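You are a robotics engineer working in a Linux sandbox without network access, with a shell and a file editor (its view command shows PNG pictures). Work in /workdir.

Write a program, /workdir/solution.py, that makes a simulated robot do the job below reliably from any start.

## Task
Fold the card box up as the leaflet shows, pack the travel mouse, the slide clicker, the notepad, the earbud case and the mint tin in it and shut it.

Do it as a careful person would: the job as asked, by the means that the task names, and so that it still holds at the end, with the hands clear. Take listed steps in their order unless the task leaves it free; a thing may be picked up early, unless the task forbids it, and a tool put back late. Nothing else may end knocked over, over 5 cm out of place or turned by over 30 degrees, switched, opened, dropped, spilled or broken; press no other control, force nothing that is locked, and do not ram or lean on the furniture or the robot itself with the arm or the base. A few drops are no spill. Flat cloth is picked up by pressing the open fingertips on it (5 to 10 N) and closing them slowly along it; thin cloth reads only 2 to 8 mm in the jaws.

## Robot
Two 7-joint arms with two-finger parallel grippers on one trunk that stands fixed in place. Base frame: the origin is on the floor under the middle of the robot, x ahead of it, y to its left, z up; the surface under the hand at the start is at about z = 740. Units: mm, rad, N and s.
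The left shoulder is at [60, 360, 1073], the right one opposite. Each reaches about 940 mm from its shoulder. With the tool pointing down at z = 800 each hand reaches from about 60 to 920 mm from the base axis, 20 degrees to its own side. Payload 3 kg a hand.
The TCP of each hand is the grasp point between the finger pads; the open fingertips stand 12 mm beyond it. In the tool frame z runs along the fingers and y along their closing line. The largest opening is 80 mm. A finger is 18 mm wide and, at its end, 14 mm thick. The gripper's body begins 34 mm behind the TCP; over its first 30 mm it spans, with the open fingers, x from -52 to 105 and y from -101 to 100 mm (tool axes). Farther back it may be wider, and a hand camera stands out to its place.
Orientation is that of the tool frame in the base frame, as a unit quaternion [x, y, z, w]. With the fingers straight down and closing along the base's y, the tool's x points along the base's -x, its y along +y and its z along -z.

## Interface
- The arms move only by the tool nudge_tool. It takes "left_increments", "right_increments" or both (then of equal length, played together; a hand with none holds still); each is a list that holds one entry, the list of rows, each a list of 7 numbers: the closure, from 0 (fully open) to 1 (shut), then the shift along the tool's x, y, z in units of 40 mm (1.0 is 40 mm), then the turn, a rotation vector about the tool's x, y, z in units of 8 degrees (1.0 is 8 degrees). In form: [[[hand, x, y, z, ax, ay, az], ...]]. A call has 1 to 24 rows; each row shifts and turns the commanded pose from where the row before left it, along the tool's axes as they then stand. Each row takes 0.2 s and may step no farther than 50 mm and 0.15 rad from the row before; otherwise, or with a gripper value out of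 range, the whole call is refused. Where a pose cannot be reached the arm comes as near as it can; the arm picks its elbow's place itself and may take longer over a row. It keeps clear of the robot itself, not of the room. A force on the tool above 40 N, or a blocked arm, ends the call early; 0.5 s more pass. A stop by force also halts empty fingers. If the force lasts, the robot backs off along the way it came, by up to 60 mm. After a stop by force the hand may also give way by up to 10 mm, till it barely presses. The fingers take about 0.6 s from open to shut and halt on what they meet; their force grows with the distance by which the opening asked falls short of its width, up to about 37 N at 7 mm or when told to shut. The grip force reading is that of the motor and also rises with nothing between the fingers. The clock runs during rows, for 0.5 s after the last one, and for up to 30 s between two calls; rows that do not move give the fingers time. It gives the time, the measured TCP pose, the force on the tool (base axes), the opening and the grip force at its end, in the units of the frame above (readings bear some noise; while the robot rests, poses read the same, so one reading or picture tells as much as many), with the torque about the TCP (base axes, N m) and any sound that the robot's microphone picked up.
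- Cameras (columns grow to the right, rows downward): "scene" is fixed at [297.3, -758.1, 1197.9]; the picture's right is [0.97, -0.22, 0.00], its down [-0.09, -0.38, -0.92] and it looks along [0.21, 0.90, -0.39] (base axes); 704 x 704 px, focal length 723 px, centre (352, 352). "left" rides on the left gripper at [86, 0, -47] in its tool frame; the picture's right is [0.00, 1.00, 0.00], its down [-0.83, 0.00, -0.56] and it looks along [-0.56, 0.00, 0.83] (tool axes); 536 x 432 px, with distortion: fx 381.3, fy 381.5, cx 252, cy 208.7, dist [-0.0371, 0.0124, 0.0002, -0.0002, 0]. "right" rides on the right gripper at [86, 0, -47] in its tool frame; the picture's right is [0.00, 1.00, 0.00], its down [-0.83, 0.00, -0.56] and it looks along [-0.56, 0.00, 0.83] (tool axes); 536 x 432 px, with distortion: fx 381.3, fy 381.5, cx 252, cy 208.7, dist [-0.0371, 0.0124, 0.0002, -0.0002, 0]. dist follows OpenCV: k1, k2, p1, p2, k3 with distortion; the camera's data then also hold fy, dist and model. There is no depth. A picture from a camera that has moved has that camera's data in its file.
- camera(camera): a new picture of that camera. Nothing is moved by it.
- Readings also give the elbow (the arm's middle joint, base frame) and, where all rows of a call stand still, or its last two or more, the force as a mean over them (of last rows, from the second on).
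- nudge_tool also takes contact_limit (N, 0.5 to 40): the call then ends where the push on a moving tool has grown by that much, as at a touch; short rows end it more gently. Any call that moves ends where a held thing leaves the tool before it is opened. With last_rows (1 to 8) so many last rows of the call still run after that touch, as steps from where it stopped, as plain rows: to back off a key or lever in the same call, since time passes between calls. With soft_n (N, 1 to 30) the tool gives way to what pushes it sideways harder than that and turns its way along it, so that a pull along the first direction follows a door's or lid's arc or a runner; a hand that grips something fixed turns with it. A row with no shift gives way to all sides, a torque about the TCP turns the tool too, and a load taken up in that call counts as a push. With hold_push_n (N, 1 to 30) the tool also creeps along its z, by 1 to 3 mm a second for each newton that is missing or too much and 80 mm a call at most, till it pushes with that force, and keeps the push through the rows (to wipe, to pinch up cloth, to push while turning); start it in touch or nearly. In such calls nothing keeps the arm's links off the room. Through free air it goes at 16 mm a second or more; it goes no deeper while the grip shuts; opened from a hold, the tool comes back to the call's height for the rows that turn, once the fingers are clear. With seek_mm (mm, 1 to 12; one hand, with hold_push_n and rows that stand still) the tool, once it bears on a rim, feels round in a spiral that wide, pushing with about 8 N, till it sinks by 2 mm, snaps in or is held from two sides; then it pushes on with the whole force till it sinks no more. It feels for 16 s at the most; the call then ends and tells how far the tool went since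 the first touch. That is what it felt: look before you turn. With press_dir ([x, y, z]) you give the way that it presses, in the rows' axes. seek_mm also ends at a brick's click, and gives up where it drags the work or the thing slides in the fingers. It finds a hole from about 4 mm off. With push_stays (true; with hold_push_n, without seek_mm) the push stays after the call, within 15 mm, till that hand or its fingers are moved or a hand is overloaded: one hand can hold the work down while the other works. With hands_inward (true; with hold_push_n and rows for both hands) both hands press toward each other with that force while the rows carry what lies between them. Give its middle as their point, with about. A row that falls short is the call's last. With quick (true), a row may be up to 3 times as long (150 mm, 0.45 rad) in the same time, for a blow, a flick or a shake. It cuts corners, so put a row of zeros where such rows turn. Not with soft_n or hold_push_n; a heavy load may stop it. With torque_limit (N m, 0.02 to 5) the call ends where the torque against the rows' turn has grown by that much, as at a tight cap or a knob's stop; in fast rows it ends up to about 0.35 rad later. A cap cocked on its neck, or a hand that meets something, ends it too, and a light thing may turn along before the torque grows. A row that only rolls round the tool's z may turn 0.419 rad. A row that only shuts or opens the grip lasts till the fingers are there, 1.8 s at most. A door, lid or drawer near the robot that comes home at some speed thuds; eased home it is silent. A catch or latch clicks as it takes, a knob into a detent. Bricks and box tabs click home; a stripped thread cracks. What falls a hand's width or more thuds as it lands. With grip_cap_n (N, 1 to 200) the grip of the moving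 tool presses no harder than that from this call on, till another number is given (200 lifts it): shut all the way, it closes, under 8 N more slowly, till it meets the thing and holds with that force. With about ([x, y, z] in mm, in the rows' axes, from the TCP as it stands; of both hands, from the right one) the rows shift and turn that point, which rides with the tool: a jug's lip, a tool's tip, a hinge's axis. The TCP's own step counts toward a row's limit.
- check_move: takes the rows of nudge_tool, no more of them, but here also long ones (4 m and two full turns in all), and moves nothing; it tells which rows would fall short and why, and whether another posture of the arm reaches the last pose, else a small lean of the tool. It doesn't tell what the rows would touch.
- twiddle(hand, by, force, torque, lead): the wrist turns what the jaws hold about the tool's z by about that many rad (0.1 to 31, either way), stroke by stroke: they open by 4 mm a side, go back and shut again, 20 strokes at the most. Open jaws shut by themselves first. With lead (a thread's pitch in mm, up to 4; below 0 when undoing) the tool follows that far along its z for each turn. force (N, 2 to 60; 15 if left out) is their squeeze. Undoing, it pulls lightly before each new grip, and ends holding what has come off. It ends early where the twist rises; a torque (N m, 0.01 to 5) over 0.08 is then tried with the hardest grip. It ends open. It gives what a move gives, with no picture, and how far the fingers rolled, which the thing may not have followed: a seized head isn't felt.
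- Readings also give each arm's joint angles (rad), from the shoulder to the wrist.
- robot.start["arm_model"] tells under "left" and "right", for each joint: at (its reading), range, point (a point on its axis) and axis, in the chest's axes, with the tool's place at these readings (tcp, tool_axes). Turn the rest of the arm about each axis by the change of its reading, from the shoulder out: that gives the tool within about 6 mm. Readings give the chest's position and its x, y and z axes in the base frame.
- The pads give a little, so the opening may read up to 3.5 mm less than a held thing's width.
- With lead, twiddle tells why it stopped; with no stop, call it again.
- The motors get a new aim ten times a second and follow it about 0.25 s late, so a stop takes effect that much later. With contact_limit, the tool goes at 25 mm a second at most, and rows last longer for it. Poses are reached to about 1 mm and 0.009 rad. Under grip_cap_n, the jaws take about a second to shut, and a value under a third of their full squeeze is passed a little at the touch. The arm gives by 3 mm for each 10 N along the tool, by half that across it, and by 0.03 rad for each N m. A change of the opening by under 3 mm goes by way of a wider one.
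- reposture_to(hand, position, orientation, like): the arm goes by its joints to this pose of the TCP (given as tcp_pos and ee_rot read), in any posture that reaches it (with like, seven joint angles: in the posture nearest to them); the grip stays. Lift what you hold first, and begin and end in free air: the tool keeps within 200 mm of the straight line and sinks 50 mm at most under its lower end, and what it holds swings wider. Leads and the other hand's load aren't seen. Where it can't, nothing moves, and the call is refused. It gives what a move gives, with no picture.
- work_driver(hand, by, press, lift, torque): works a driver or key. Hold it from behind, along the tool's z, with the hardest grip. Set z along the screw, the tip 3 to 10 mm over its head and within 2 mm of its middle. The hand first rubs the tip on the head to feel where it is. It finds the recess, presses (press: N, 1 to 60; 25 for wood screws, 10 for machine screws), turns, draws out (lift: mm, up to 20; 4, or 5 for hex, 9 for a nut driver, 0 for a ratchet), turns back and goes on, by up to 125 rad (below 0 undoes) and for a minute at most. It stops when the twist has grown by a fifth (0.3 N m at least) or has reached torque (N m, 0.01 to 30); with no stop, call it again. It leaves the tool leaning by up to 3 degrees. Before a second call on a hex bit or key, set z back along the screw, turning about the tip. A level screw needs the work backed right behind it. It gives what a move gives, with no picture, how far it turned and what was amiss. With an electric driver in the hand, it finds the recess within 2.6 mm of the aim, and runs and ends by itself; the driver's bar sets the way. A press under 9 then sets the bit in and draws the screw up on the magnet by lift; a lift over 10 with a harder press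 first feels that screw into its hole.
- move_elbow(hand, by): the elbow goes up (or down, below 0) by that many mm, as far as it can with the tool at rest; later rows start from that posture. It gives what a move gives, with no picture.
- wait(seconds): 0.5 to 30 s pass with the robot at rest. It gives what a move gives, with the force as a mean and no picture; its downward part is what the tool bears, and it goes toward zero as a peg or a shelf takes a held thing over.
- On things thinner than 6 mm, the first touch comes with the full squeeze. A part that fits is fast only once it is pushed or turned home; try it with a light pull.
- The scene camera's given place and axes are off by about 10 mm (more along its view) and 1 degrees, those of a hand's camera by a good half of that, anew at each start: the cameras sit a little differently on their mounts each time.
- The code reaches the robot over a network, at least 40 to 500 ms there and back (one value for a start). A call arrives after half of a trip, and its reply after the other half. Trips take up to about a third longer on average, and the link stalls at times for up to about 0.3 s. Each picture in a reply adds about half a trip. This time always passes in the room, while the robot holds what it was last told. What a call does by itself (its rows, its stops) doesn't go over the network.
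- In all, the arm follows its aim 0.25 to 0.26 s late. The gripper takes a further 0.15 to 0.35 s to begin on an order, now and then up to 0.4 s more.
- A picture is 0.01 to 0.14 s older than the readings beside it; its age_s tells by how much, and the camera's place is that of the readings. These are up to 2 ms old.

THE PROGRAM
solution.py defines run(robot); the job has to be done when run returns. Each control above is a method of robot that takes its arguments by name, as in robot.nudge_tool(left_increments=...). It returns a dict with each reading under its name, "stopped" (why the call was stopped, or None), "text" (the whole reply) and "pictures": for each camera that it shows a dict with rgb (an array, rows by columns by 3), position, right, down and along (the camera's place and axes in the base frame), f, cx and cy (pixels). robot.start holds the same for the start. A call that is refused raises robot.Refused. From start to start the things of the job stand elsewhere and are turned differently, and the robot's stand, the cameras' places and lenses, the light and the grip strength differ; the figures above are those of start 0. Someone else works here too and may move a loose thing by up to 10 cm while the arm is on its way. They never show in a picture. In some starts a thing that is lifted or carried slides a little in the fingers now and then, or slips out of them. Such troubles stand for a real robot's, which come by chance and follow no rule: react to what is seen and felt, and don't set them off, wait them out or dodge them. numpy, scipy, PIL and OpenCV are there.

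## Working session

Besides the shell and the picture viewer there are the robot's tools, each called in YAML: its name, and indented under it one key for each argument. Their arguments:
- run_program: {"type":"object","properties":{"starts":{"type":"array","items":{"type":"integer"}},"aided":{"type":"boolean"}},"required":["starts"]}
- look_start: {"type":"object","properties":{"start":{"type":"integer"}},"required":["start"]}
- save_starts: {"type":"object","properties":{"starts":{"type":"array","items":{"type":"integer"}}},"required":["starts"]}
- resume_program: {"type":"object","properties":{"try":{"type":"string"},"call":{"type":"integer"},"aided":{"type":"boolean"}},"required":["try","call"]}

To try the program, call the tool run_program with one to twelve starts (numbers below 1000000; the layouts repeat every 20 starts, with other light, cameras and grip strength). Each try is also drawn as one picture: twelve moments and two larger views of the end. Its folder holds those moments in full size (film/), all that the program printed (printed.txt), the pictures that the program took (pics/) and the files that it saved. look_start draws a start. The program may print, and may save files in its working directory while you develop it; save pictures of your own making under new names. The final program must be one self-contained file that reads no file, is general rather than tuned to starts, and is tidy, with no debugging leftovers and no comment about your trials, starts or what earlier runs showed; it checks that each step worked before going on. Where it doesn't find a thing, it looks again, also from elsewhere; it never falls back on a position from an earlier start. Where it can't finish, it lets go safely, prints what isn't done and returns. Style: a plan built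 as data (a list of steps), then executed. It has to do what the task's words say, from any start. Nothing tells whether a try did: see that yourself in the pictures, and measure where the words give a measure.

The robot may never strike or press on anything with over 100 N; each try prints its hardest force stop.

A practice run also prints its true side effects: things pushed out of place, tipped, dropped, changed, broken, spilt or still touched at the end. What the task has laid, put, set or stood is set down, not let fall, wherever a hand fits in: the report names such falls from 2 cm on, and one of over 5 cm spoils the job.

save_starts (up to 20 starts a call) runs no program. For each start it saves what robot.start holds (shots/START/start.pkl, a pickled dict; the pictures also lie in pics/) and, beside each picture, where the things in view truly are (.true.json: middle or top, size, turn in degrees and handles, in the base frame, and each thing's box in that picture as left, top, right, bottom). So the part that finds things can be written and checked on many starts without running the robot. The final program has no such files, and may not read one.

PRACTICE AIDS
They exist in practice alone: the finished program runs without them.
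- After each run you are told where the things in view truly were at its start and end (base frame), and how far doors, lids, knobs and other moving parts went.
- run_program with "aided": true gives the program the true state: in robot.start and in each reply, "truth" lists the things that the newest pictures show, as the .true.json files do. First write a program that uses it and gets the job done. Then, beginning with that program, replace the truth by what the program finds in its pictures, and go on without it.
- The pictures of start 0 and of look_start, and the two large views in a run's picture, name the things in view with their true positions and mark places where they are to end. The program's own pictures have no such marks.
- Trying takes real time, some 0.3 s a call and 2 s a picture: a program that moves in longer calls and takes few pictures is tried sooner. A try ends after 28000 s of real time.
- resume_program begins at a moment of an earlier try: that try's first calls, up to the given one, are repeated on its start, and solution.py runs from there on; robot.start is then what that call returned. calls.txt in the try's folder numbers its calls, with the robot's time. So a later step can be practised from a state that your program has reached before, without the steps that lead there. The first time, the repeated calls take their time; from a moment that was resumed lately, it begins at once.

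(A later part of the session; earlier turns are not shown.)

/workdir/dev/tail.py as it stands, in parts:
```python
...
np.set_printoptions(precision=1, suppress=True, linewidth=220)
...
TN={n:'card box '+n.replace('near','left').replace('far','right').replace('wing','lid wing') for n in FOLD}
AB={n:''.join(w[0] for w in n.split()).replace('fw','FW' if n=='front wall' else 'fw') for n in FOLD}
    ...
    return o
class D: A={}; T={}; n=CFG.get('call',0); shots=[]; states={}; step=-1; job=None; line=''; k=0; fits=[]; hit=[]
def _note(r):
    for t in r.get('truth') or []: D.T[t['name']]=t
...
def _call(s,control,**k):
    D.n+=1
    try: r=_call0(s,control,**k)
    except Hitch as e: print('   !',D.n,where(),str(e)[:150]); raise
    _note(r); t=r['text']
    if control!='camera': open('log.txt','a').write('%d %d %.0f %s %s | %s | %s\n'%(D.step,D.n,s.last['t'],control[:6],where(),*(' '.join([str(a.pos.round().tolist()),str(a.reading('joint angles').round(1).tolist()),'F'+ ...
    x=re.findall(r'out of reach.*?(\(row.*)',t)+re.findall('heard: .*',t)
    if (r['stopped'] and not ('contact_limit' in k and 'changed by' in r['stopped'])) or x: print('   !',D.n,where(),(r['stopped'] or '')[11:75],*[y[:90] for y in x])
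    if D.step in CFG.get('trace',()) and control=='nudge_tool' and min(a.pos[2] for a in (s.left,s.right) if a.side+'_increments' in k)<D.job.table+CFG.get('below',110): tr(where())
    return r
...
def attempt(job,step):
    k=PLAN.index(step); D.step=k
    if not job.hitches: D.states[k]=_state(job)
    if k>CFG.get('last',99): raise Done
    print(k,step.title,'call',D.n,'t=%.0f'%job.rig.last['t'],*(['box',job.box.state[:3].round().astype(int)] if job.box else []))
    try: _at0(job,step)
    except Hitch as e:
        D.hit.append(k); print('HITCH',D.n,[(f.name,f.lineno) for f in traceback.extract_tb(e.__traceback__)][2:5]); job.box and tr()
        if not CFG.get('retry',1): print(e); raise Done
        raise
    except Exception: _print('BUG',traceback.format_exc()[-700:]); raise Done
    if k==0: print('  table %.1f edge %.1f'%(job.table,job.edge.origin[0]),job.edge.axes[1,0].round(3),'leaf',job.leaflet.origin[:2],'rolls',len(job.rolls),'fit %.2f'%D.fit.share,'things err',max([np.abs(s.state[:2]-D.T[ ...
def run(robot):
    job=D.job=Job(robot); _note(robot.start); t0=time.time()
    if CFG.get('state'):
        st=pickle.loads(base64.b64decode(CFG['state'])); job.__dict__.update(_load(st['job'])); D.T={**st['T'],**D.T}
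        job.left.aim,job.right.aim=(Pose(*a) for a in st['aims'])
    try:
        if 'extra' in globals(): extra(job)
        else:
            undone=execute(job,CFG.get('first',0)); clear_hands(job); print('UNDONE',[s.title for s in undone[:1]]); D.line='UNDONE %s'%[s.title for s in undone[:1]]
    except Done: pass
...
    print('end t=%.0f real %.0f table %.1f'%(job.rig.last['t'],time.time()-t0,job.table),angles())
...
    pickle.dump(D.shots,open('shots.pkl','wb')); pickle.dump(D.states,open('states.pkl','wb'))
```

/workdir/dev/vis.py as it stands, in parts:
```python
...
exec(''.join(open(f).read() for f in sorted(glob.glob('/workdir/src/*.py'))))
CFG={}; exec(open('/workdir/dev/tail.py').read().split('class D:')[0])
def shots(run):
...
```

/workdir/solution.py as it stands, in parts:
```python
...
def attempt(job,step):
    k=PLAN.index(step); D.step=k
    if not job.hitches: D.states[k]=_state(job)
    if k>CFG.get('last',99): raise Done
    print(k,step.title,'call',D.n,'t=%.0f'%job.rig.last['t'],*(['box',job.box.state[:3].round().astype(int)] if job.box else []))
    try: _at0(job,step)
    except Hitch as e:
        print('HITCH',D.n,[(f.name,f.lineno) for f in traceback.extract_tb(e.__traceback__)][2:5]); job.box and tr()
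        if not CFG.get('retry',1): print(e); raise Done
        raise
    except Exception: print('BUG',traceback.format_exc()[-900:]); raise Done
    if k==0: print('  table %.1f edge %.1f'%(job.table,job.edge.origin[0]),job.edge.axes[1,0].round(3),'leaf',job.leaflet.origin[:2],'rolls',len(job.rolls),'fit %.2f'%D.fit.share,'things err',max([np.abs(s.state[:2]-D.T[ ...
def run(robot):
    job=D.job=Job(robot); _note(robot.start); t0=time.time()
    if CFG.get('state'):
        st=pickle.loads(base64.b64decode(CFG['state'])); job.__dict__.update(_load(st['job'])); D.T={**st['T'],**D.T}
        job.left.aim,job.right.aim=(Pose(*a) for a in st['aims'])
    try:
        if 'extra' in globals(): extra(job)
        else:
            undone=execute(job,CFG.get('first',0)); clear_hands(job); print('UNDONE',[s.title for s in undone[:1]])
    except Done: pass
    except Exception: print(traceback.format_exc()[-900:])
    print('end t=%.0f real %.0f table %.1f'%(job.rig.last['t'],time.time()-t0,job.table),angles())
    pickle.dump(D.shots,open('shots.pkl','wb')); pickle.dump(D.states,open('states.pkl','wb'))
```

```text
  see#54  0.86 0.69 0.86 0.86 0.62 0.64 0.61 moved [-4 -5 -1] l=18 (21) | bw45 l21 nbe89 nw75 fbe86
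22 shut the lid call 540 t=1352 box [540 -11  -6]
  see#55  0.87 0.70 0.70 0.79 0.50 0.70 0.70 moved [-3 -1  0] bw=46 (45) | nbe86
   ! 551 shut_lid:1275 row 4 (left hand): the force on the tool passed its limit at 48 
HITCH 551 [('shut_lid', 1275), ('go', 210), ('play', 167)]
    . 551  box -5,-3,1,-1,0 bw90 l41 fbe90 L(8,67,95 F1,2,3 g80) R(-0,-102,42 F1,-3,0 g80)
shut the lid: stopped in row 4 (left hand): the force on the tool passed its limit at 48 N (the readings are from after the stop); the commanded pose is now the measured one
UNDONE ['shut the lid']
end t=1398 real 1346 table 740.2 FW90 wt76 iw103 bw79 l30 lf50 ns88 nfe90 nbe89 nw74 fs88 ffe90 fbe89 fw75

start 16: the program ran to its end; ended at 1362 s after 580 calls; force stops 6, the hardest at 49 N; side effects: none; picture: runs/064_start16/film.png
truly, at the start (base frame, mm): card box middle [500.0, 35.0, 741.0], turned 14.0 degrees; travel mouse middle [384.0, -184.0, 754.0], turned 106.0 degrees; card box inside top [499.0, 37.0, 743.0], turned 14.0 degrees; slide clicker middle [512.0, -279.0, 749.0], turned -16.0 degrees; notepad middle [465.0, -393.0, 750.0], turned 174.0 degrees; earbud case middle [385.0, -335.0, 751.0], turned -10.0 degrees; mint tin middle [651.0, -252.0, 749.0], turned 85.0 degrees; blue bag roll middle [405.0, -475.0, 822.0], turned -90.0 degrees; black bag roll middle [500.0, -475.0, 822.0], turned -90.0 degrees; box leaflet middle [785.0, 47.0, 873.0], turned -90.0 degrees; card box right side middle [617.0, 65.0, 741.0], turned to 0.0 degrees (shut 90.0, open 0.0); green bag roll middle [595.0, -475.0, 822.0], turned -90.0 degrees; card box right front ear middle [643.0, -39.0, 741.0], turned to -0.0 degrees (shut 90.0, open 0.0); card box right back ear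 middle [591.0, 167.0, 741.0], turned to 0.0 degrees (shut 90.0, open 0.0); card box front wall middle [526.0, -68.0, 741.0], turned to -0.0 degrees (shut 90.0, open 0.0); card box wall top middle [533.0, -95.0, 741.0], turned to -0.0 degrees (shut 90.0, open 0.0)
truly, at the end (base frame, mm): card box middle [374.0, -35.0, 741.0], turned -6.0 degrees; travel mouse middle [317.0, -39.0, 757.0], turned 175.0 degrees; card box inside top [374.0, -33.0, 743.0], turned -6.0 degrees; slide clicker middle [356.0, 28.0, 752.0], turned 84.0 degrees; notepad middle [437.0, 10.0, 753.0], turned -95.0 degrees; earbud case middle [431.0, -57.0, 754.0], turned -5.0 degrees; mint tin middle [375.0, -46.0, 752.0], turned 85.0 degrees; card box wall top middle [365.0, -113.0, 791.0], turned to 76.0 degrees (shut 90.0, open 0.0); blue bag roll middle [405.0, -475.0, 822.0], turned -90.0 degrees; card box front wall middle [365.0, -116.0, 766.0], turned to 89.6 degrees (shut 90.0, open 0.0); black bag roll middle [500.0, -475.0, 822.0], turned -90.0 degrees; card box inner wall middle [366.0, -109.0, 768.0], turned to 102.9 degrees (shut 90.0, open 0.0); card box left front ear middle [298.0, -106.0, 767.0], turned to 89.6 degrees (shut 90.0, open 0.0); green bag roll middle [595.0, -475.0, 822.0], turned -90.0 degrees; card box right side middle [470.0, -45.0, 766.0], turned to 88.4 degrees (shut 90.0, open 0.0); card box left side middle [277.0, -24.0, 766.0], turned to 88.8 degrees (shut 90.0, open 0.0)
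truly, parts that move: card box right side turns from 90 (shut) to 0 (open) degrees: 0 at the start, 0 to 144.1 on the way, 88.4 at the end; card box right front ear turns from 90 (shut) to 0 (open) degrees: -0 at the start, -17.6 to 149.8 on the way, 89.9 at the end; card box right back ear turns from 90 (shut) to 0 (open) degrees: 0 at the start, -17.9 to 147.6 on the way, 88.6 at the end; card box front wall turns from 90 (shut) to 0 (open) degrees: -0 at the start, -0.1 to 92 on the way, 89.6 at the end; card box wall top turns from 90 (shut) to 0 (open) degrees: -0 at the start, -0.3 to 86.2 on the way, 76 at the end; card box back wall turns from 90 (shut) to 0 (open) degrees: -0 at the start, -1 to 90.6 on the way, 79.3 at the end; card box inner wall turns from 90 (shut) to 0 (open) degrees: 0 at the start, 0 to 122.8 on the way, 102.9 at the end; card box right lid wing turns from 90 (shut) to 0 (open) degrees: 0 at the start, 0 to 138.9 on the way, 73.8 at the end
 bw=45 (45) | nbe86
   ! 520 shut_lid:1275 row 3 (left hand): the force on the tool passed its limit at 47 
HITCH 520 [('shut_lid', 1275), ('go', 210), ('play', 167)]
    . 520  box -7,-4,1,-0,0 bw90 l42 fbe90 fw76 L(6,67,93 F0,3,4 g80) R(-0,-103,43 F1,-1,-1 g79)
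shut the lid: stopped in row 3 (left hand): the force on the tool passed its limit at 47 N (the readings are from after the stop); the commanded pose is now the measured one
  see#54  0.90 0.89 0.89 0.90 0.54 0.69 0.68 moved [-6 -7 -1] l=18 (20) | bw45 l20 nbe89 fbe85
22 shut the lid call 528 t=1216 box [399 -22  -3]
  see#55  0.92 0.79 0.83 0.73 0.18 0.76 0.76 moved [-2  0  0] bw=46 (45) | nbe86
   ! 538 shut_lid:1275 row 3 (left hand): the force on the tool passed its limit at 47 
HITCH 538 [('shut_lid', 1275), ('go', 210), ('play', 167)]
    . 538  box -7,-2,1,0,0 wt78 iw102 bw90 l41 fbe90 L(8,68,94 F2,1,4 g80) R(-2,-101,44 F-0,-4,1 g80)
shut the lid: stopped in row 3 (left hand): the force on the tool passed its limit at 47 N (the readings are from after the stop); the commanded pose is now the measured one
  see#56  0.92 0.73 0.92 0.93 0.60 0.68 0.65 moved [-6 -5 -1] l=18 (21) | bw45 l21 nbe89 fbe85
22 shut the lid call 547 t=1268 box [391 -27  -4]
  see#57  0.93 0.81 0.92 0.71 0.20 0.76 0.75 moved [-2  0  0] bw=46 (45) | nbe86
   ! 557 shut_lid:1275 row 3 (left hand): the force on the tool passed its limit at 49 
HITCH 557 [('shut_lid', 1275), ('go', 210), ('play', 167)]
    . 557  box -5,-3,1,0,0 bw90 l42 nbe90 fbe90 fw74 L(5,67,94 F2,2,3 g80) R(-0,-101,43 F-1,-4,3 g79)
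shut the lid: stopped in row 3 (left hand): the force on the tool passed its limit at 49 N (the readings are from after the stop); the commanded pose is now the measured one
  see#58  0.93 0.81 0.93 0.93 0.62 0.71 0.69 moved [-5 -5 -1] l=18 (21) | bw45 l21 fbe85
22 shut the lid call 565 t=1318 box [383 -32  -5]
  see#59  0.92 0.80 0.92 0.82 0.47 0.75 0.76 moved [-3  0  0] bw=46 (45) | nbe86
   ! 575 shut_lid:1275 row 3 (left hand): the force on the tool passed its limit at 48 
HITCH 575 [('shut_lid', 1275), ('go', 210), ('play', 167)]
    . 575  box -6,-3,1,-1,0 bw90 l42 fbe90 L(6,65,95 F1,1,4 g80) R(-1,-102,43 F-1,-4,3 g79)
shut the lid: stopped in row 3 (left hand): the force on the tool passed its limit at 48 N (the readings are from after the stop); the commanded pose is now the measured one
UNDONE ['shut the lid']
end t=1362 real 1387 table 740.1 FW90 wt76 iw103 bw79 l30 lf49 ns89 nfe90 nbe89 nw86 fs88 ffe90 fbe89 fw74

start 19: the program ran to its end; ended at 199 s after 95 calls; force stops 5, the hardest at 40 N; side effects: none; picture: runs/064_start19/film.png
truly, at the start (base frame, mm): card box middle [559.0, 243.0, 741.0], turned 26.0 degrees; travel mouse middle [569.0, -60.0, 754.0], turned 80.0 degrees; card box inside top [558.0, 245.0, 743.0], turned 26.0 degrees; slide clicker middle [474.0, -163.0, 749.0], turned -38.0 degrees; notepad middle [668.0, -252.0, 750.0], turned 77.0 degrees; earbud case middle [718.0, -104.0, 751.0], turned -127.0 degrees; mint tin middle [622.0, -161.0, 749.0], turned -145.0 degrees; blue bag roll middle [505.0, -325.0, 822.0], turned -90.0 degrees; black bag roll middle [600.0, -325.0, 822.0], turned -90.0 degrees; green bag roll middle [695.0, -325.0, 822.0], turned -90.0 degrees; card box left side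 middle [450.0, 190.0, 741.0], turned to 0.0 degrees (shut 90.0, open 0.0); card box back wall middle [512.0, 339.0, 741.0], turned to -0.0 degrees (shut 90.0, open 0.0); card box left back ear middle [404.0, 285.0, 741.0], turned to 0.0 degrees (shut 90.0, open 0.0); card box front wall middle [606.0, 148.0, 741.0], turned to -0.0 degrees (shut 90.0, open 0.0); rod middle [600.0, -413.0, 760.0], turned -90.0 degrees; card box left front ear middle [497.0, 94.0, 741.0], turned to -0.0 degrees (shut 90.0, open 0.0)
truly, at the end (base frame, mm): card box middle [521.0, 248.0, 742.0], turned 5.0 degrees; travel mouse middle [569.0, -60.0, 754.0], turned 80.0 degrees; card box inside top [521.0, 250.0, 743.0], turned 5.0 degrees; slide clicker middle [474.0, -163.0, 749.0], turned -38.0 degrees; notepad middle [668.0, -252.0, 750.0], turned 77.0 degrees; earbud case middle [718.0, -104.0, 751.0], turned -127.0 degrees; mint tin middle [622.0, -161.0, 749.0], turned -145.0 degrees; blue bag roll middle [505.0, -325.0, 822.0], turned -90.0 degrees; card box left lid wing middle [391.0, 447.0, 742.0], turned to 0.3 degrees (shut 90.0, open 0.0); card box lid flap middle [493.0, 551.0, 742.0], turned to 0.1 degrees (shut 90.0, open 0.0); black bag roll middle [600.0, -325.0, 822.0], turned -90.0 degrees; card box lid middle [502.0, 455.0, 741.0], turned to 0.0 degrees (shut 90.0, open 0.0); card box left back ear middle [391.0, 342.0, 742.0], turned to 0.0 degrees (shut 90.0, open 0.0); card box back wall middle [511.0, 354.0, 742.0], turned to -0.0 degrees (shut 90.0, open 0.0); card box right lid wing middle [612.0, 468.0, 742.0], turned to 0.3 degrees (shut 90.0, open 0.0); rod middle [600.0, -413.0, 760.0], turned -90.0 degrees
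truly, parts that move: card box left side turns from 90 (shut) to 0 (open) degrees: 0 at the start, 0 to 0.1 on the way, 0.1 at the end; card box back wall turns from 90 (shut) to 0 (open) degrees: -0 at the start, -0 to -0 on the way, -0 at the end; card box left back ear turns from 90 (shut) to 0 (open) degrees: 0 at the start, 0 to 0 on the way, 0 at the end; card box front wall turns from 90 (shut) to 0 (open) degrees: -0 at the start, -0.1 to -0 on the way, -0 at the end; card box left front ear turns from 90 (shut) to 0 (open) degrees: -0 at the start, -0 to 0.1 on the way, 0.1 at the end; card box wall top turns from 90 (shut) to 0 (open) degrees: -0 at the start, -0 to 0.8 on the way, 0.8 at the end; card box right side turns from 90 (shut) to 0 (open) degrees: 0 at the start, 0 to 0.1 on the way, 0.1 at the end; card box left lid wing turns from 90 (shut) to 0 (open) degrees: 0 at the start, 0 to 0.3 on the way, 0.3 at the end
force on the tool passed its limit at 40 N (the readings are from after the stop); the commanded pose is now the measured one
  see#12  0.11 0.10 0.10 0.11 0.90 0.90 0.87 0.73 moved [34  2 19] ns=-1 (0) | 
1 raise the near side call 43 t=79 box [546 246  19]
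  see#13  0.91 moved [0 0 0] | 
   ! 50 carry:902 row 4 (left hand): the force on the tool passed its limit at 40 
HITCH 50 [('lift_near_side', 1043), ('slide_blank', 959), ('carry', 902)]
    . 50  box 31,-0,2,17,0  L(-28,192,15 F-2,-0,5 g80) R(63,-107,15 F1,-0,1 g80)
raise the near side: stopped in row 4 (left hand): the force on the tool passed its limit at 40 N (the readings are from after the stop); the commanded pose is now the measured one
  see#14  0.11 0.11 0.09 0.10 0.91 0.91 0.89 0.74 moved [31  0 17] ns=-0 (0) | 
1 raise the near side call 56 t=109 box [543 245  17]
  see#15  0.91 moved [0 0 0] | 
   ! 63 carry:902 row 4 (left hand): the force on the tool passed its limit at 40 
HITCH 63 [('lift_near_side', 1043), ('slide_blank', 959), ('carry', 902)]
    . 63  box 26,0,2,14,0  L(-21,195,15 F-1,0,-1 g80) R(53,-108,15 F-0,-1,-0 g80)
raise the near side: stopped in row 4 (left hand): the force on the tool passed its limit at 40 N (the readings are from after the stop); the commanded pose is now the measured one
  see#16  0.10 0.11 0.11 0.13 0.91 0.91 0.87 0.70 moved [26  0 14] ns=0 (0) | 
1 raise the near side call 70 t=141 box [538 245  14]
  see#17  0.92 moved [0 0 0] | 
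   ! 77 carry:902 row 7 (left hand): the force on the tool passed its limit at 40 
HITCH 77 [('lift_near_side', 1043), ('slide_blank', 959), ('carry', 902)]
    . 77  box 12,2,2,8,0  L(-8,200,15 F-1,-1,2 g80) R(19,-110,15 F-1,-1,1 g80)
raise the near side: stopped in row 7 (left hand): the force on the tool passed its limit at 40 N (the readings are from after the stop); the commanded pose is now the measured one
  see#18  0.89 0.90 0.85 0.85 moved [12  2  7] ns=1 (0) | 
1 raise the near side call 84 t=172 box [524 247   7]
  see#19  0.92 moved [0 0 0] | 
   ! 91 carry:902 row 5 (left hand): the force on the tool passed its limit at 40 
HITCH 91 [('lift_near_side', 1043), ('slide_blank', 959), ('carry', 902)]
    . 91  box 9,1,2,5,0  L(-7,200,15 F-1,-0,1 g80) R(19,-109,15 F0,1,0 g80)
raise the near side: stopped in row 5 (left hand): the force on the tool passed its limit at 40 N (the readings are from after the stop); the commanded pose is now the measured one
UNDONE ['raise the near side']
end t=199 real 191 table 740.3
```

```bash
cd /workdir && python3 - <<'EOF'
p='dev/tail.py'; s=open(p).read()
s=s.replace("TN={n:","_print=print\ndef print(*a,**k):\n    with open('dev.txt','a') as f: _print(*a,file=f,**k)\nTN={n:",1)
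s=s.replace("print('UNDONE',[s.title for s in undone[:1]])","print('UNDONE',[s.title for s in undone[:1]]); D.line='UNDONE %s'%[s.title for s in undone[:1]]")
s=s.replace("        print('HITCH',D.n,","        D.hit.append(k); print('HITCH',D.n,").replace("fits=[]\n","fits=[]; hit=[]\n",1)
s=s.replace("    pickle.dump(D.shots,","    _print(D.line,'step',D.step,'hitches',D.hit)\n    pickle.dump(D.shots,")
s=s.replace("print('BUG',traceback.format_exc()[-900:]); raise Done","_print('BUG',traceback.format_exc()[-700:]); raise Done")
s=s.replace("    except Exception: print(traceback.format_exc()[-900:])","    except Exception: _print(traceback.format_exc()[-700:])")
s=s.replace("'F'+str(a.force.round().tolist())","'F'+str(a.force.round().tolist())")
open(p,'w').write(s)
EOF
grep -c . dev/tail.py; for k in 3 6; do awk '$1==1' runs/064_start$k/log.txt | head -12 | cut -c1-200; done; grep -h "passed its limit" runs/064_start{1,11,14,16,12}/printed.txt | grep '^   !' | grep -v shut_lid | cut -c1-110
```

```text
101
1 28 47 nudge_ park:730 | [418,520,1010] [-0.4,-0.4,-0,2.6,-0,0.9,-0.4] F[0,-0,-0] g79.6 | [401,-271,1020] [0.3,-0.6,-0,2.8,-0,0.9,0.3] F[-0,-1,0] g80.1
1 29 50 nudge_ view_from:739 | [520,170,1025] [-0.1,0.2,0.4,1.9,0.1,1.5,0.3] F[0,0,-1] g79.6 | [401,-272,1021] [0.3,-0.6,-0,2.7,-0,0.9,0.3] F[0,-0,-0] g80.1
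1 30 51 repost straighten:252 | [520,170,1025] [-0.1,0.2,0.4,1.9,0.1,1.5,0.3] F[1,-0,-0] g79.6 | [401,-271,1021] [0.3,-0.6,-0,2.7,-0,0.9,0.3] F[1,-0,-0] g80.1
1 32 55 nudge_ slide_blank:948 | [439,301,778] [0,0.3,0.1,2.7,-0.2,0.1,-0.9] F[1,-0,0] g79.6 | [400,-271,1021] [0.3,-0.6,-0,2.7,-0,0.9,0.3] F[-1,-1,0] g80.1
1 33 61 nudge_ slide_blank:948 | [439,302,777] [-0,0.3,0.1,2.7,-0.2,0.1,-0.9] F[0,0,0] g79.6 | [560,18,778] [0.6,0.7,0.1,1.9,-0.1,0.6,-1.3] F[0,0,1] g80.1
1 34 62 nudge_ slide_blank:949 | [441,300,762] [0,0.3,0.1,2.7,-0.2,0.1,-0.8] F[-0,0,0] g79.6 | [562,15,762] [0.6,0.7,0.1,1.9,-0.1,0.6,-1.3] F[-1,-1,0] g80.1
1 35 64 nudge_ slide_blank:950 | [442,299,755] [0,0.4,0.1,2.7,-0.2,0.1,-0.8] F[-5,2,19] g79.6 | [566,16,755] [0.6,0.7,0.1,1.9,-0.1,0.5,-1.3] F[-4,-3,12] g79.6
1 36 66 nudge_ carry:902 | [443,300,756] [0,0.4,0.1,2.7,-0.2,0.1,-0.8] F[-1,0,0] g79.6 | [564,15,755] [0.6,0.7,0.1,1.9,-0.1,0.5,-1.3] F[0,0,0] g80.0
1 37 68 nudge_ clear_hands:1574 | [443,300,756] [0,0.4,0.1,2.7,-0.2,0.1,-0.8] F[-0,0,-0] g79.6 | [565,14,805] [0.6,0.6,0.1,1.9,-0.1,0.6,-1.3] F[0,0,0] g80.0
1 38 69 nudge_ clear_hands:1574 | [442,300,805] [-0.1,0.2,0.2,2.8,-0.1,0.2,-0.9] F[0,0,0] g79.6 | [565,14,805] [0.6,0.6,0.1,1.9,-0.1,0.6,-1.3] F[0,-0,1] g80.0
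1 39 74 nudge_ park:730 | [443,300,806] [-0.1,0.2,0.2,2.7,-0.1,0.2,-0.9] F[1,1,0] g79.6 | [399,-269,1021] [0.3,-0.6,-0,2.8,-0,0.9,0.3] F[-0,-1,1] g80.0
1 40 77 nudge_ park:730 | [419,521,1008] [-0.5,-0.4,0.1,2.7,0,0.9,-0.5] F[0,-0,0] g79.6 | [400,-268,1021] [0.3,-0.6,-0,2.7,-0,0.9,0.3] F[0,-0,-0] g80.0
1 143 242 nudge_ park:730 | [420,521,1010] [-0.2,-0.4,-0.2,2.6,-0.1,0.9,-0.3] F[-0,0,-0] g79.9 | [399,-271,1019] [0.2,-0.6,0.1,2.8,0.1,0.9,0.2] F[0,-0,-2] g80.1
1 144 245 nudge_ view_from:739 | [501,249,1025] [0.1,0.1,0.2,2,0.1,1.5,0.2] F[-0,0,1] g79.9 | [399,-271,1021] [0.2,-0.6,0.1,2.7,0.1,1,0.2] F[1,1,-0] g80.1
1 146 251 nudge_ slide_blank:948 | [486,386,778] [0,0.3,-0.1,2.6,0.1,0.2,-1.8] F[-1,0,-0] g79.9 | [399,-271,1021] [0.2,-0.6,0.1,2.7,0.1,1,0.2] F[-1,1,0] g80.1
1 147 255 nudge_ slide_blank:948 | [486,385,778] [0,0.3,-0.1,2.6,0.1,0.2,-1.8] F[-0,0,-1] g79.9 | [460,80,780] [0.6,0.6,0.2,2,-0.3,0.5,-0.5] F[-0,0,-0] g80.1
1 148 256 nudge_ slide_blank:949 | [487,387,761] [0,0.4,-0,2.6,0.1,0.2,-1.8] F[1,-0,0] g79.9 | [459,78,760] [0.6,0.7,0.2,2,-0.3,0.5,-0.4] F[-0,0,0] g80.1
1 149 259 nudge_ slide_blank:950 | [487,386,755] [-0,0.4,-0,2.6,0.1,0.1,-1.8] F[-5,-1,20] g79.8 | [459,78,755] [0.6,0.7,0.2,2,-0.3,0.5,-0.4] F[-4,-6,21] g80.1
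1 150 260 nudge_ carry:902 | [488,388,755] [-0,0.4,-0,2.6,0.1,0.2,-1.8] F[1,2,3] g79.9 | [459,79,755] [0.6,0.7,0.2,2,-0.3,0.5,-0.4] F[0,-1,2] g80.0
1 151 262 nudge_ clear_hands:1574 | [488,387,755] [-0,0.4,-0,2.6,0.1,0.2,-1.8] F[1,1,3] g79.9 | [460,78,804] [0.6,0.6,0.3,2,-0.3,0.6,-0.5] F[-1,0,1] g80.1
1 152 264 nudge_ clear_hands:1574 | [488,388,805] [0,0.2,-0.1,2.6,0.1,0.3,-1.8] F[-1,0,0] g79.9 | [459,79,804] [0.6,0.6,0.3,2,-0.3,0.6,-0.5] F[-0,-0,0] g80.1
1 153 268 nudge_ park:730 | [487,387,805] [0,0.2,-0.1,2.6,0.1,0.3,-1.8] F[-0,-1,-1] g79.9 | [400,-270,1022] [0.1,-0.6,0.1,2.7,0.1,1,0.2] F[1,0,1] g80.1
1 154 272 nudge_ park:730 | [419,521,1009] [-0.3,-0.4,-0.1,2.6,-0,0.9,-0.4] F[-1,1,-0] g79.9 | [400,-270,1021] [0.1,-0.6,0.1,2.7,0.1,1,0.2] F[-0,0,-0] g80.1
1 155 274 nudge_ view_from:739 | [491,264,1026] [-0.1,0.1,0.3,2.1,0.1,1.5,0.2] F[1,-0,0] g79.9 | [400,-270,1022] [0.1,-0.6,0.1,2.7,0.1,1,0.2] F[-1,-0,1] g80.1
   ! 37 carry:902 row 4 (left hand): the force on the tool passed its limit at 40 
   ! 65 carry:902 row 4 (left hand): the force on the tool passed its limit at 40 
   ! 293 roll_front:1181 row 2 (right hand): the force on the tool passed its limit at 42
   ! 34 carry:902 row 9 (left hand): the force on the tool passed its limit at 40 
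   ! 52 carry:902 row 5 (left hand): the force on the tool passed its limit at 40 
   ! 39 carry:902 row 3 (left hand): the force on the tool passed its limit at 40 
   ! 54 carry:902 row 6 (left hand): the force on the tool passed its limit at 40 
```

```bash
cd /workdir; ls; wc -l src/*.py dev/*.py; cat src/a_base.py
```

```text
dev
pics
runs
shots
solution.py
src
start0
   263 src/a_base.py
   426 src/b_sight.py
   175 src/c_job.py
   434 src/d_fold.py
   226 src/e_pack.py
   100 src/f_plan.py
    15 dev/build.py
    10 dev/crop.py
    20 dev/e.py
    21 dev/g_test.py
    21 dev/items_test.py
    29 dev/kin.py
    12 dev/layouts.py
   148 dev/lib.py
   253 dev/m.py
    16 dev/sheet.py
    27 dev/t_collect.py
   103 dev/tail.py
    17 dev/util.py
    22 dev/vis.py
    12 dev/x.py
  2350 total
"""Fold the card box as its leaflet shows, pack five things in it and shut it.

Lengths are in mm and angles in degrees. The box frame has its origin on the table under the
middle of the box's floor, with Y toward the lid and X away from the robot.
"""
import re
from collections import namedtuple
from contextlib import contextmanager, suppress
from itertools import product

import cv2
import numpy as np
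from scipy.spatial.transform import Rotation

EX, EY, UP = np.eye(3)
TIP = 12.2                      # the fingertips stand this far beyond the TCP
FINGER = 8.5                    # half of a fingertip's width
CARD = 3.0
OPEN = 80.0
LOW = 830.0                     # a hand at this height clears the walls of the box
HIGH = 945.0                    # and at this one the rolls and the half-open lid
LENS = np.array([86.0, 0.0, -47.0])

Pose = namedtuple('Pose', 'p R gap', defaults=(None,))


class Hitch(Exception):
    """A step has not gone as planned."""


class OutOfReach(Hitch):
    """An arm has fallen short of a pose."""


# ---------------------------------------------------------------- geometry

def sind(a):
    return np.sin(np.radians(a))


def cosd(a):
    return np.cos(np.radians(a))


def vec(x, y, z=0.0):
    return np.array([x, y, z], float)


def unit(v):
    return np.asarray(v, float) / np.linalg.norm(v)


def wrap(angle, period=360.0):
    return (angle + period / 2) % period - period / 2


def rot(axis, angle):
    return Rotation.from_rotvec(unit(axis) * np.radians(angle)).as_matrix()


def rotvec(R):
    return Rotation.from_matrix(R).as_rotvec()


def from_rotvec(v):
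    return Rotation.from_rotvec(v).as_matrix()


def tool(along, camera_side):
    """Tool axes with the fingers pointing `along` and the camera toward `camera_side`."""
    z = unit(along)
    x = unit(camera_side - z * (camera_side @ z))
    return np.column_stack([x, np.cross(z, x), z])


def downward(heading):
    """Fingers straight down; at heading 0 the camera is toward -x, at 90 toward -y."""
    return rot(UP, heading) @ tool(-UP, -EX)


def viewpoint(eye, heading, tilt):
    """The pose that puts the hand's camera at `eye`; at a tilt of 34 it looks straight down."""
    R = downward(heading) @ rot(EY, tilt)
    return Pose(eye - R @ LENS, R)


def hand_blocks(gap):
    """Blocks that enclose the fingers, the gripper, its camera and the wrist: low and high corners in the tool frame."""
    half = gap / 2
    return np.array([((-9, half, -10), (9, half + 18, TIP)), ((-9, -half - 18, -10), (9, -half, TIP)),
                     ((-11, -half - 27, -34), (11, half + 27, -10)), ((-32, -102, -105), (32, 102, -34)),
                     ((-52, -30, -125), (108, 30, -34)), ((-46, -46, -260), (46, 46, -105))])


class Frame:
    """A place and three axes in the base frame."""

    def __init__(self, origin, axes):
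        self.origin, self.axes = origin, axes

    def point(self, p):
        return self.origin + np.asarray(p, float) @ self.axes.T

    def local(self, p):
        return (p - self.origin) @ self.axes

    def pose(self, p, R, gap=None):
        return Pose(self.point(p), self.axes @ R, gap)

    def local_pose(self, pose):
        return Pose(self.local(pose.p), self.axes.T @ pose.R)

    def tipped(self, axis, pivot, angle):
        Q = rot(axis, angle)
        return Frame(self.point(pivot - Q @ pivot), self.axes @ Q)


# ---------------------------------------------------------------- arms

class Rig:
    """The robot and its newest readings."""

    def __init__(self, robot):
        self.robot, self.last, self.sounds = robot, robot.start, []
        self.left, self.right = Arm(self, 'left'), Arm(self, 'right')

    def call(self, control, **arguments):
        try:
            reply = getattr(self.robot, control)(**arguments)
        except self.robot.Refused as refusal:
            raise Hitch(f'{control} was refused: {refusal}') from None
        self.last = {**self.last, **reply}
        self.sounds += re.findall(r'heard: (.*)', reply['text'])
        return reply

    def wait(self, seconds):
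        self.call('wait', seconds=seconds)

    def play(self, ways, step=45.0, turn=8.0, rest=0, resumes=4, **options):
        """Take each arm through its poses, all in time; tell whether a touch ended the move."""
        tracks = {arm: [] for arm in ways}
        for poses in zip(*ways.values()):
            starts = [track[-1] if track else arm.aim for arm, track in tracks.items()]
            spins = [rotvec(a.R.T @ b.R) for a, b in zip(starts, poses)]
            count = int(np.ceil(max(max(1, np.linalg.norm(b.p - a.p) / step, np.degrees(np.linalg.norm(spin)) / turn)
                                    for a, b, spin in zip(starts, poses, spins))))
            for track, a, b, spin in zip(tracks.values(), starts, poses, spins):
                track += [Pose(a.p + (b.p - a.p) * u, a.R @ from_rotvec(spin * u), a.gap if b.gap is None else b.gap)
                          for u in np.arange(1, count + 1) / count]
        for track in tracks.values():
            track += [track[-1]] * rest
        for first in range(0, len(track), 24):
            parts = {arm: track[first:first + 24] for arm, track in tracks.items()}
            reply = self.call('nudge_tool', **options,
                              **{arm.side + '_increments': [arm.rows(part)] for arm, part in parts.items()})
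            for arm, part in parts.items():
                arm.aim = part[-1]
            stopped, short = reply['stopped'], re.search(r'out of reach.*?row (\d+)', reply['text'])
            if not stopped and not short:
                continue
            idle = {arm: arm.aim for arm in (self.left, self.right) if arm not in ways and stopped}
            for arm in (*ways, *idle):
                arm.sync()
            if stopped and 'left the tool' not in stopped and not any(f'{arm.side} hand' in stopped for arm in idle):
                if 'contact_limit' in options:
                    return True
                raise Hitch(stopped)
            row = first + int((re.search(r'row (\d+)', stopped) if stopped else short).group(1))
            if not resumes or row >= len(track) and not stopped:
                if max(np.linalg.norm(arm.pos - track[-1].p) for arm, track in tracks.items()) > 4:
                    raise OutOfReach('a pose is out of reach')
                return False
            for arm, aim in idle.items():           # a stop takes the push off a hand that holds the work down
                if np.linalg.norm(aim.p - arm.pos) > 3:
                    self.play({arm: [aim]}, 2.5, resumes=0)
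            remainder = {arm: track[min(row, len(track) - 1):] for arm, track in tracks.items()}
            return self.play(remainder, step, turn, 0, resumes - 1, **options)
        return False


class Arm:
    """One arm: its readings, the pose it was last given, and its moves."""

    def __init__(self, rig, side):
        self.rig, self.side = rig, side
        self.sign = 1 if side == 'left' else -1
        self.shoulder = vec(60, 360 * self.sign)
        self.aim = Pose(self.pos, self.ori, OPEN)

    def reading(self, name):
        return np.array(self.rig.last[f'{self.side}_{name}'], float)

    pos = property(lambda self: self.reading('tcp_pos'))
    ori = property(lambda self: Rotation.from_quat(self.reading('ee_rot')).as_matrix())
    gap = property(lambda self: float(self.reading('finger_gap')))
    force = property(lambda self: self.reading('ft_force'))

    def sync(self):
        self.aim = Pose(self.pos, self.ori, self.aim.gap)

    def rows(self, track):
        rows, a = [], self.aim
        for b in track:
            row = [1 - b.gap / OPEN, *(a.R.T @ (b.p - a.p) / 40), *(np.degrees(rotvec(a.R.T @ b.R)) / 8)]
            rows.append([float(v) for v in row])
            a = b
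        return rows

    def go(self, *way, **options):
        return self.rig.play({self: way}, **options)

    def shift(self, by, **options):
        return self.go(Pose(self.aim.p + by, self.aim.R), **options)

    def grip(self, gap, **options):
        self.go(self.aim._replace(gap=gap), **options)

    def middle_heading(self, place):
        """The heading at which the wrist is in the middle of its range; it turns about 160 either way."""
        reach = place - self.shoulder
        return np.degrees(np.arctan2(reach[1], reach[0])) - 45 * self.sign

    def twist(self, pose):
        """How far the wrist is turned from the middle of its range at this pose."""
        heading = np.degrees(np.arctan2(-pose.R[0, 1] - pose.R[1, 0], pose.R[1, 1] - pose.R[0, 0]))
        return wrap(heading - self.middle_heading(pose.p))

    def route(self, goal, height):
        """Up to `height`, across, and down to the goal."""
        here = self.aim
        start = vec(*here.p[:2], max(here.p[2], height))
        end = vec(*goal.p[:2], max(goal.p[2], height))
        h0, h1 = (self.middle_heading(pose.p) + self.twist(pose) for pose in (here, goal))
        lean0, lean1 = rotvec(downward(h0).T @ here.R), rotvec(downward(h1).T @ goal.R)
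        way = [Pose(start, here.R)] if start[2] - here.p[2] > 3 else []
        way += [Pose(start + (end - start) * u, downward(h0 + (h1 - h0) * u) @ from_rotvec(lean0 + (lean1 - lean0) * u), goal.gap)
                for u in np.linspace(0, 1, int(abs(h1 - h0) / 30) + 2)[1:]]
        return way + [goal] * bool(end[2] - goal.p[2] > 1)

    def travel(self, goal, height=HIGH):
        self.sync()
        self.go(*self.route(goal, height))
        self.sync()
        if goal.p[2] > HIGH and abs(self.reading('joint angles')[2]) > 0.25:
            self.straighten()

    def straighten(self):
        """Bring the elbow, which wanders as the hand turns, back over the line from the shoulder to the hand."""
        x, y, _ = self.pos - self.shoulder
        like = [-self.sign * np.arctan2(y, x), 0.2, 0, 2.1, 0, 0.9, np.radians(self.sign * self.twist(self.aim) - 45)]
        with suppress(Hitch):
            self.rig.call('reposture_to', hand=self.side, position=self.pos.tolist(),
                          orientation=self.reading('ee_rot').tolist(), like=[float(angle) for angle in like])
        self.sync()

    def press(self, force, depth):
        """Push down with about that force, going no more than `depth` lower."""
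        floor = self.aim.p[2] - depth
        while self.force[2] < force - 2 and self.aim.p[2] > floor:
            self.shift(-UP * np.clip((force - self.force[2]) / 3.5, 1, 6), step=2, rest=3)

    def picture(self):
        return self.rig.call('camera', camera=self.side)['pictures'][self.side]
```

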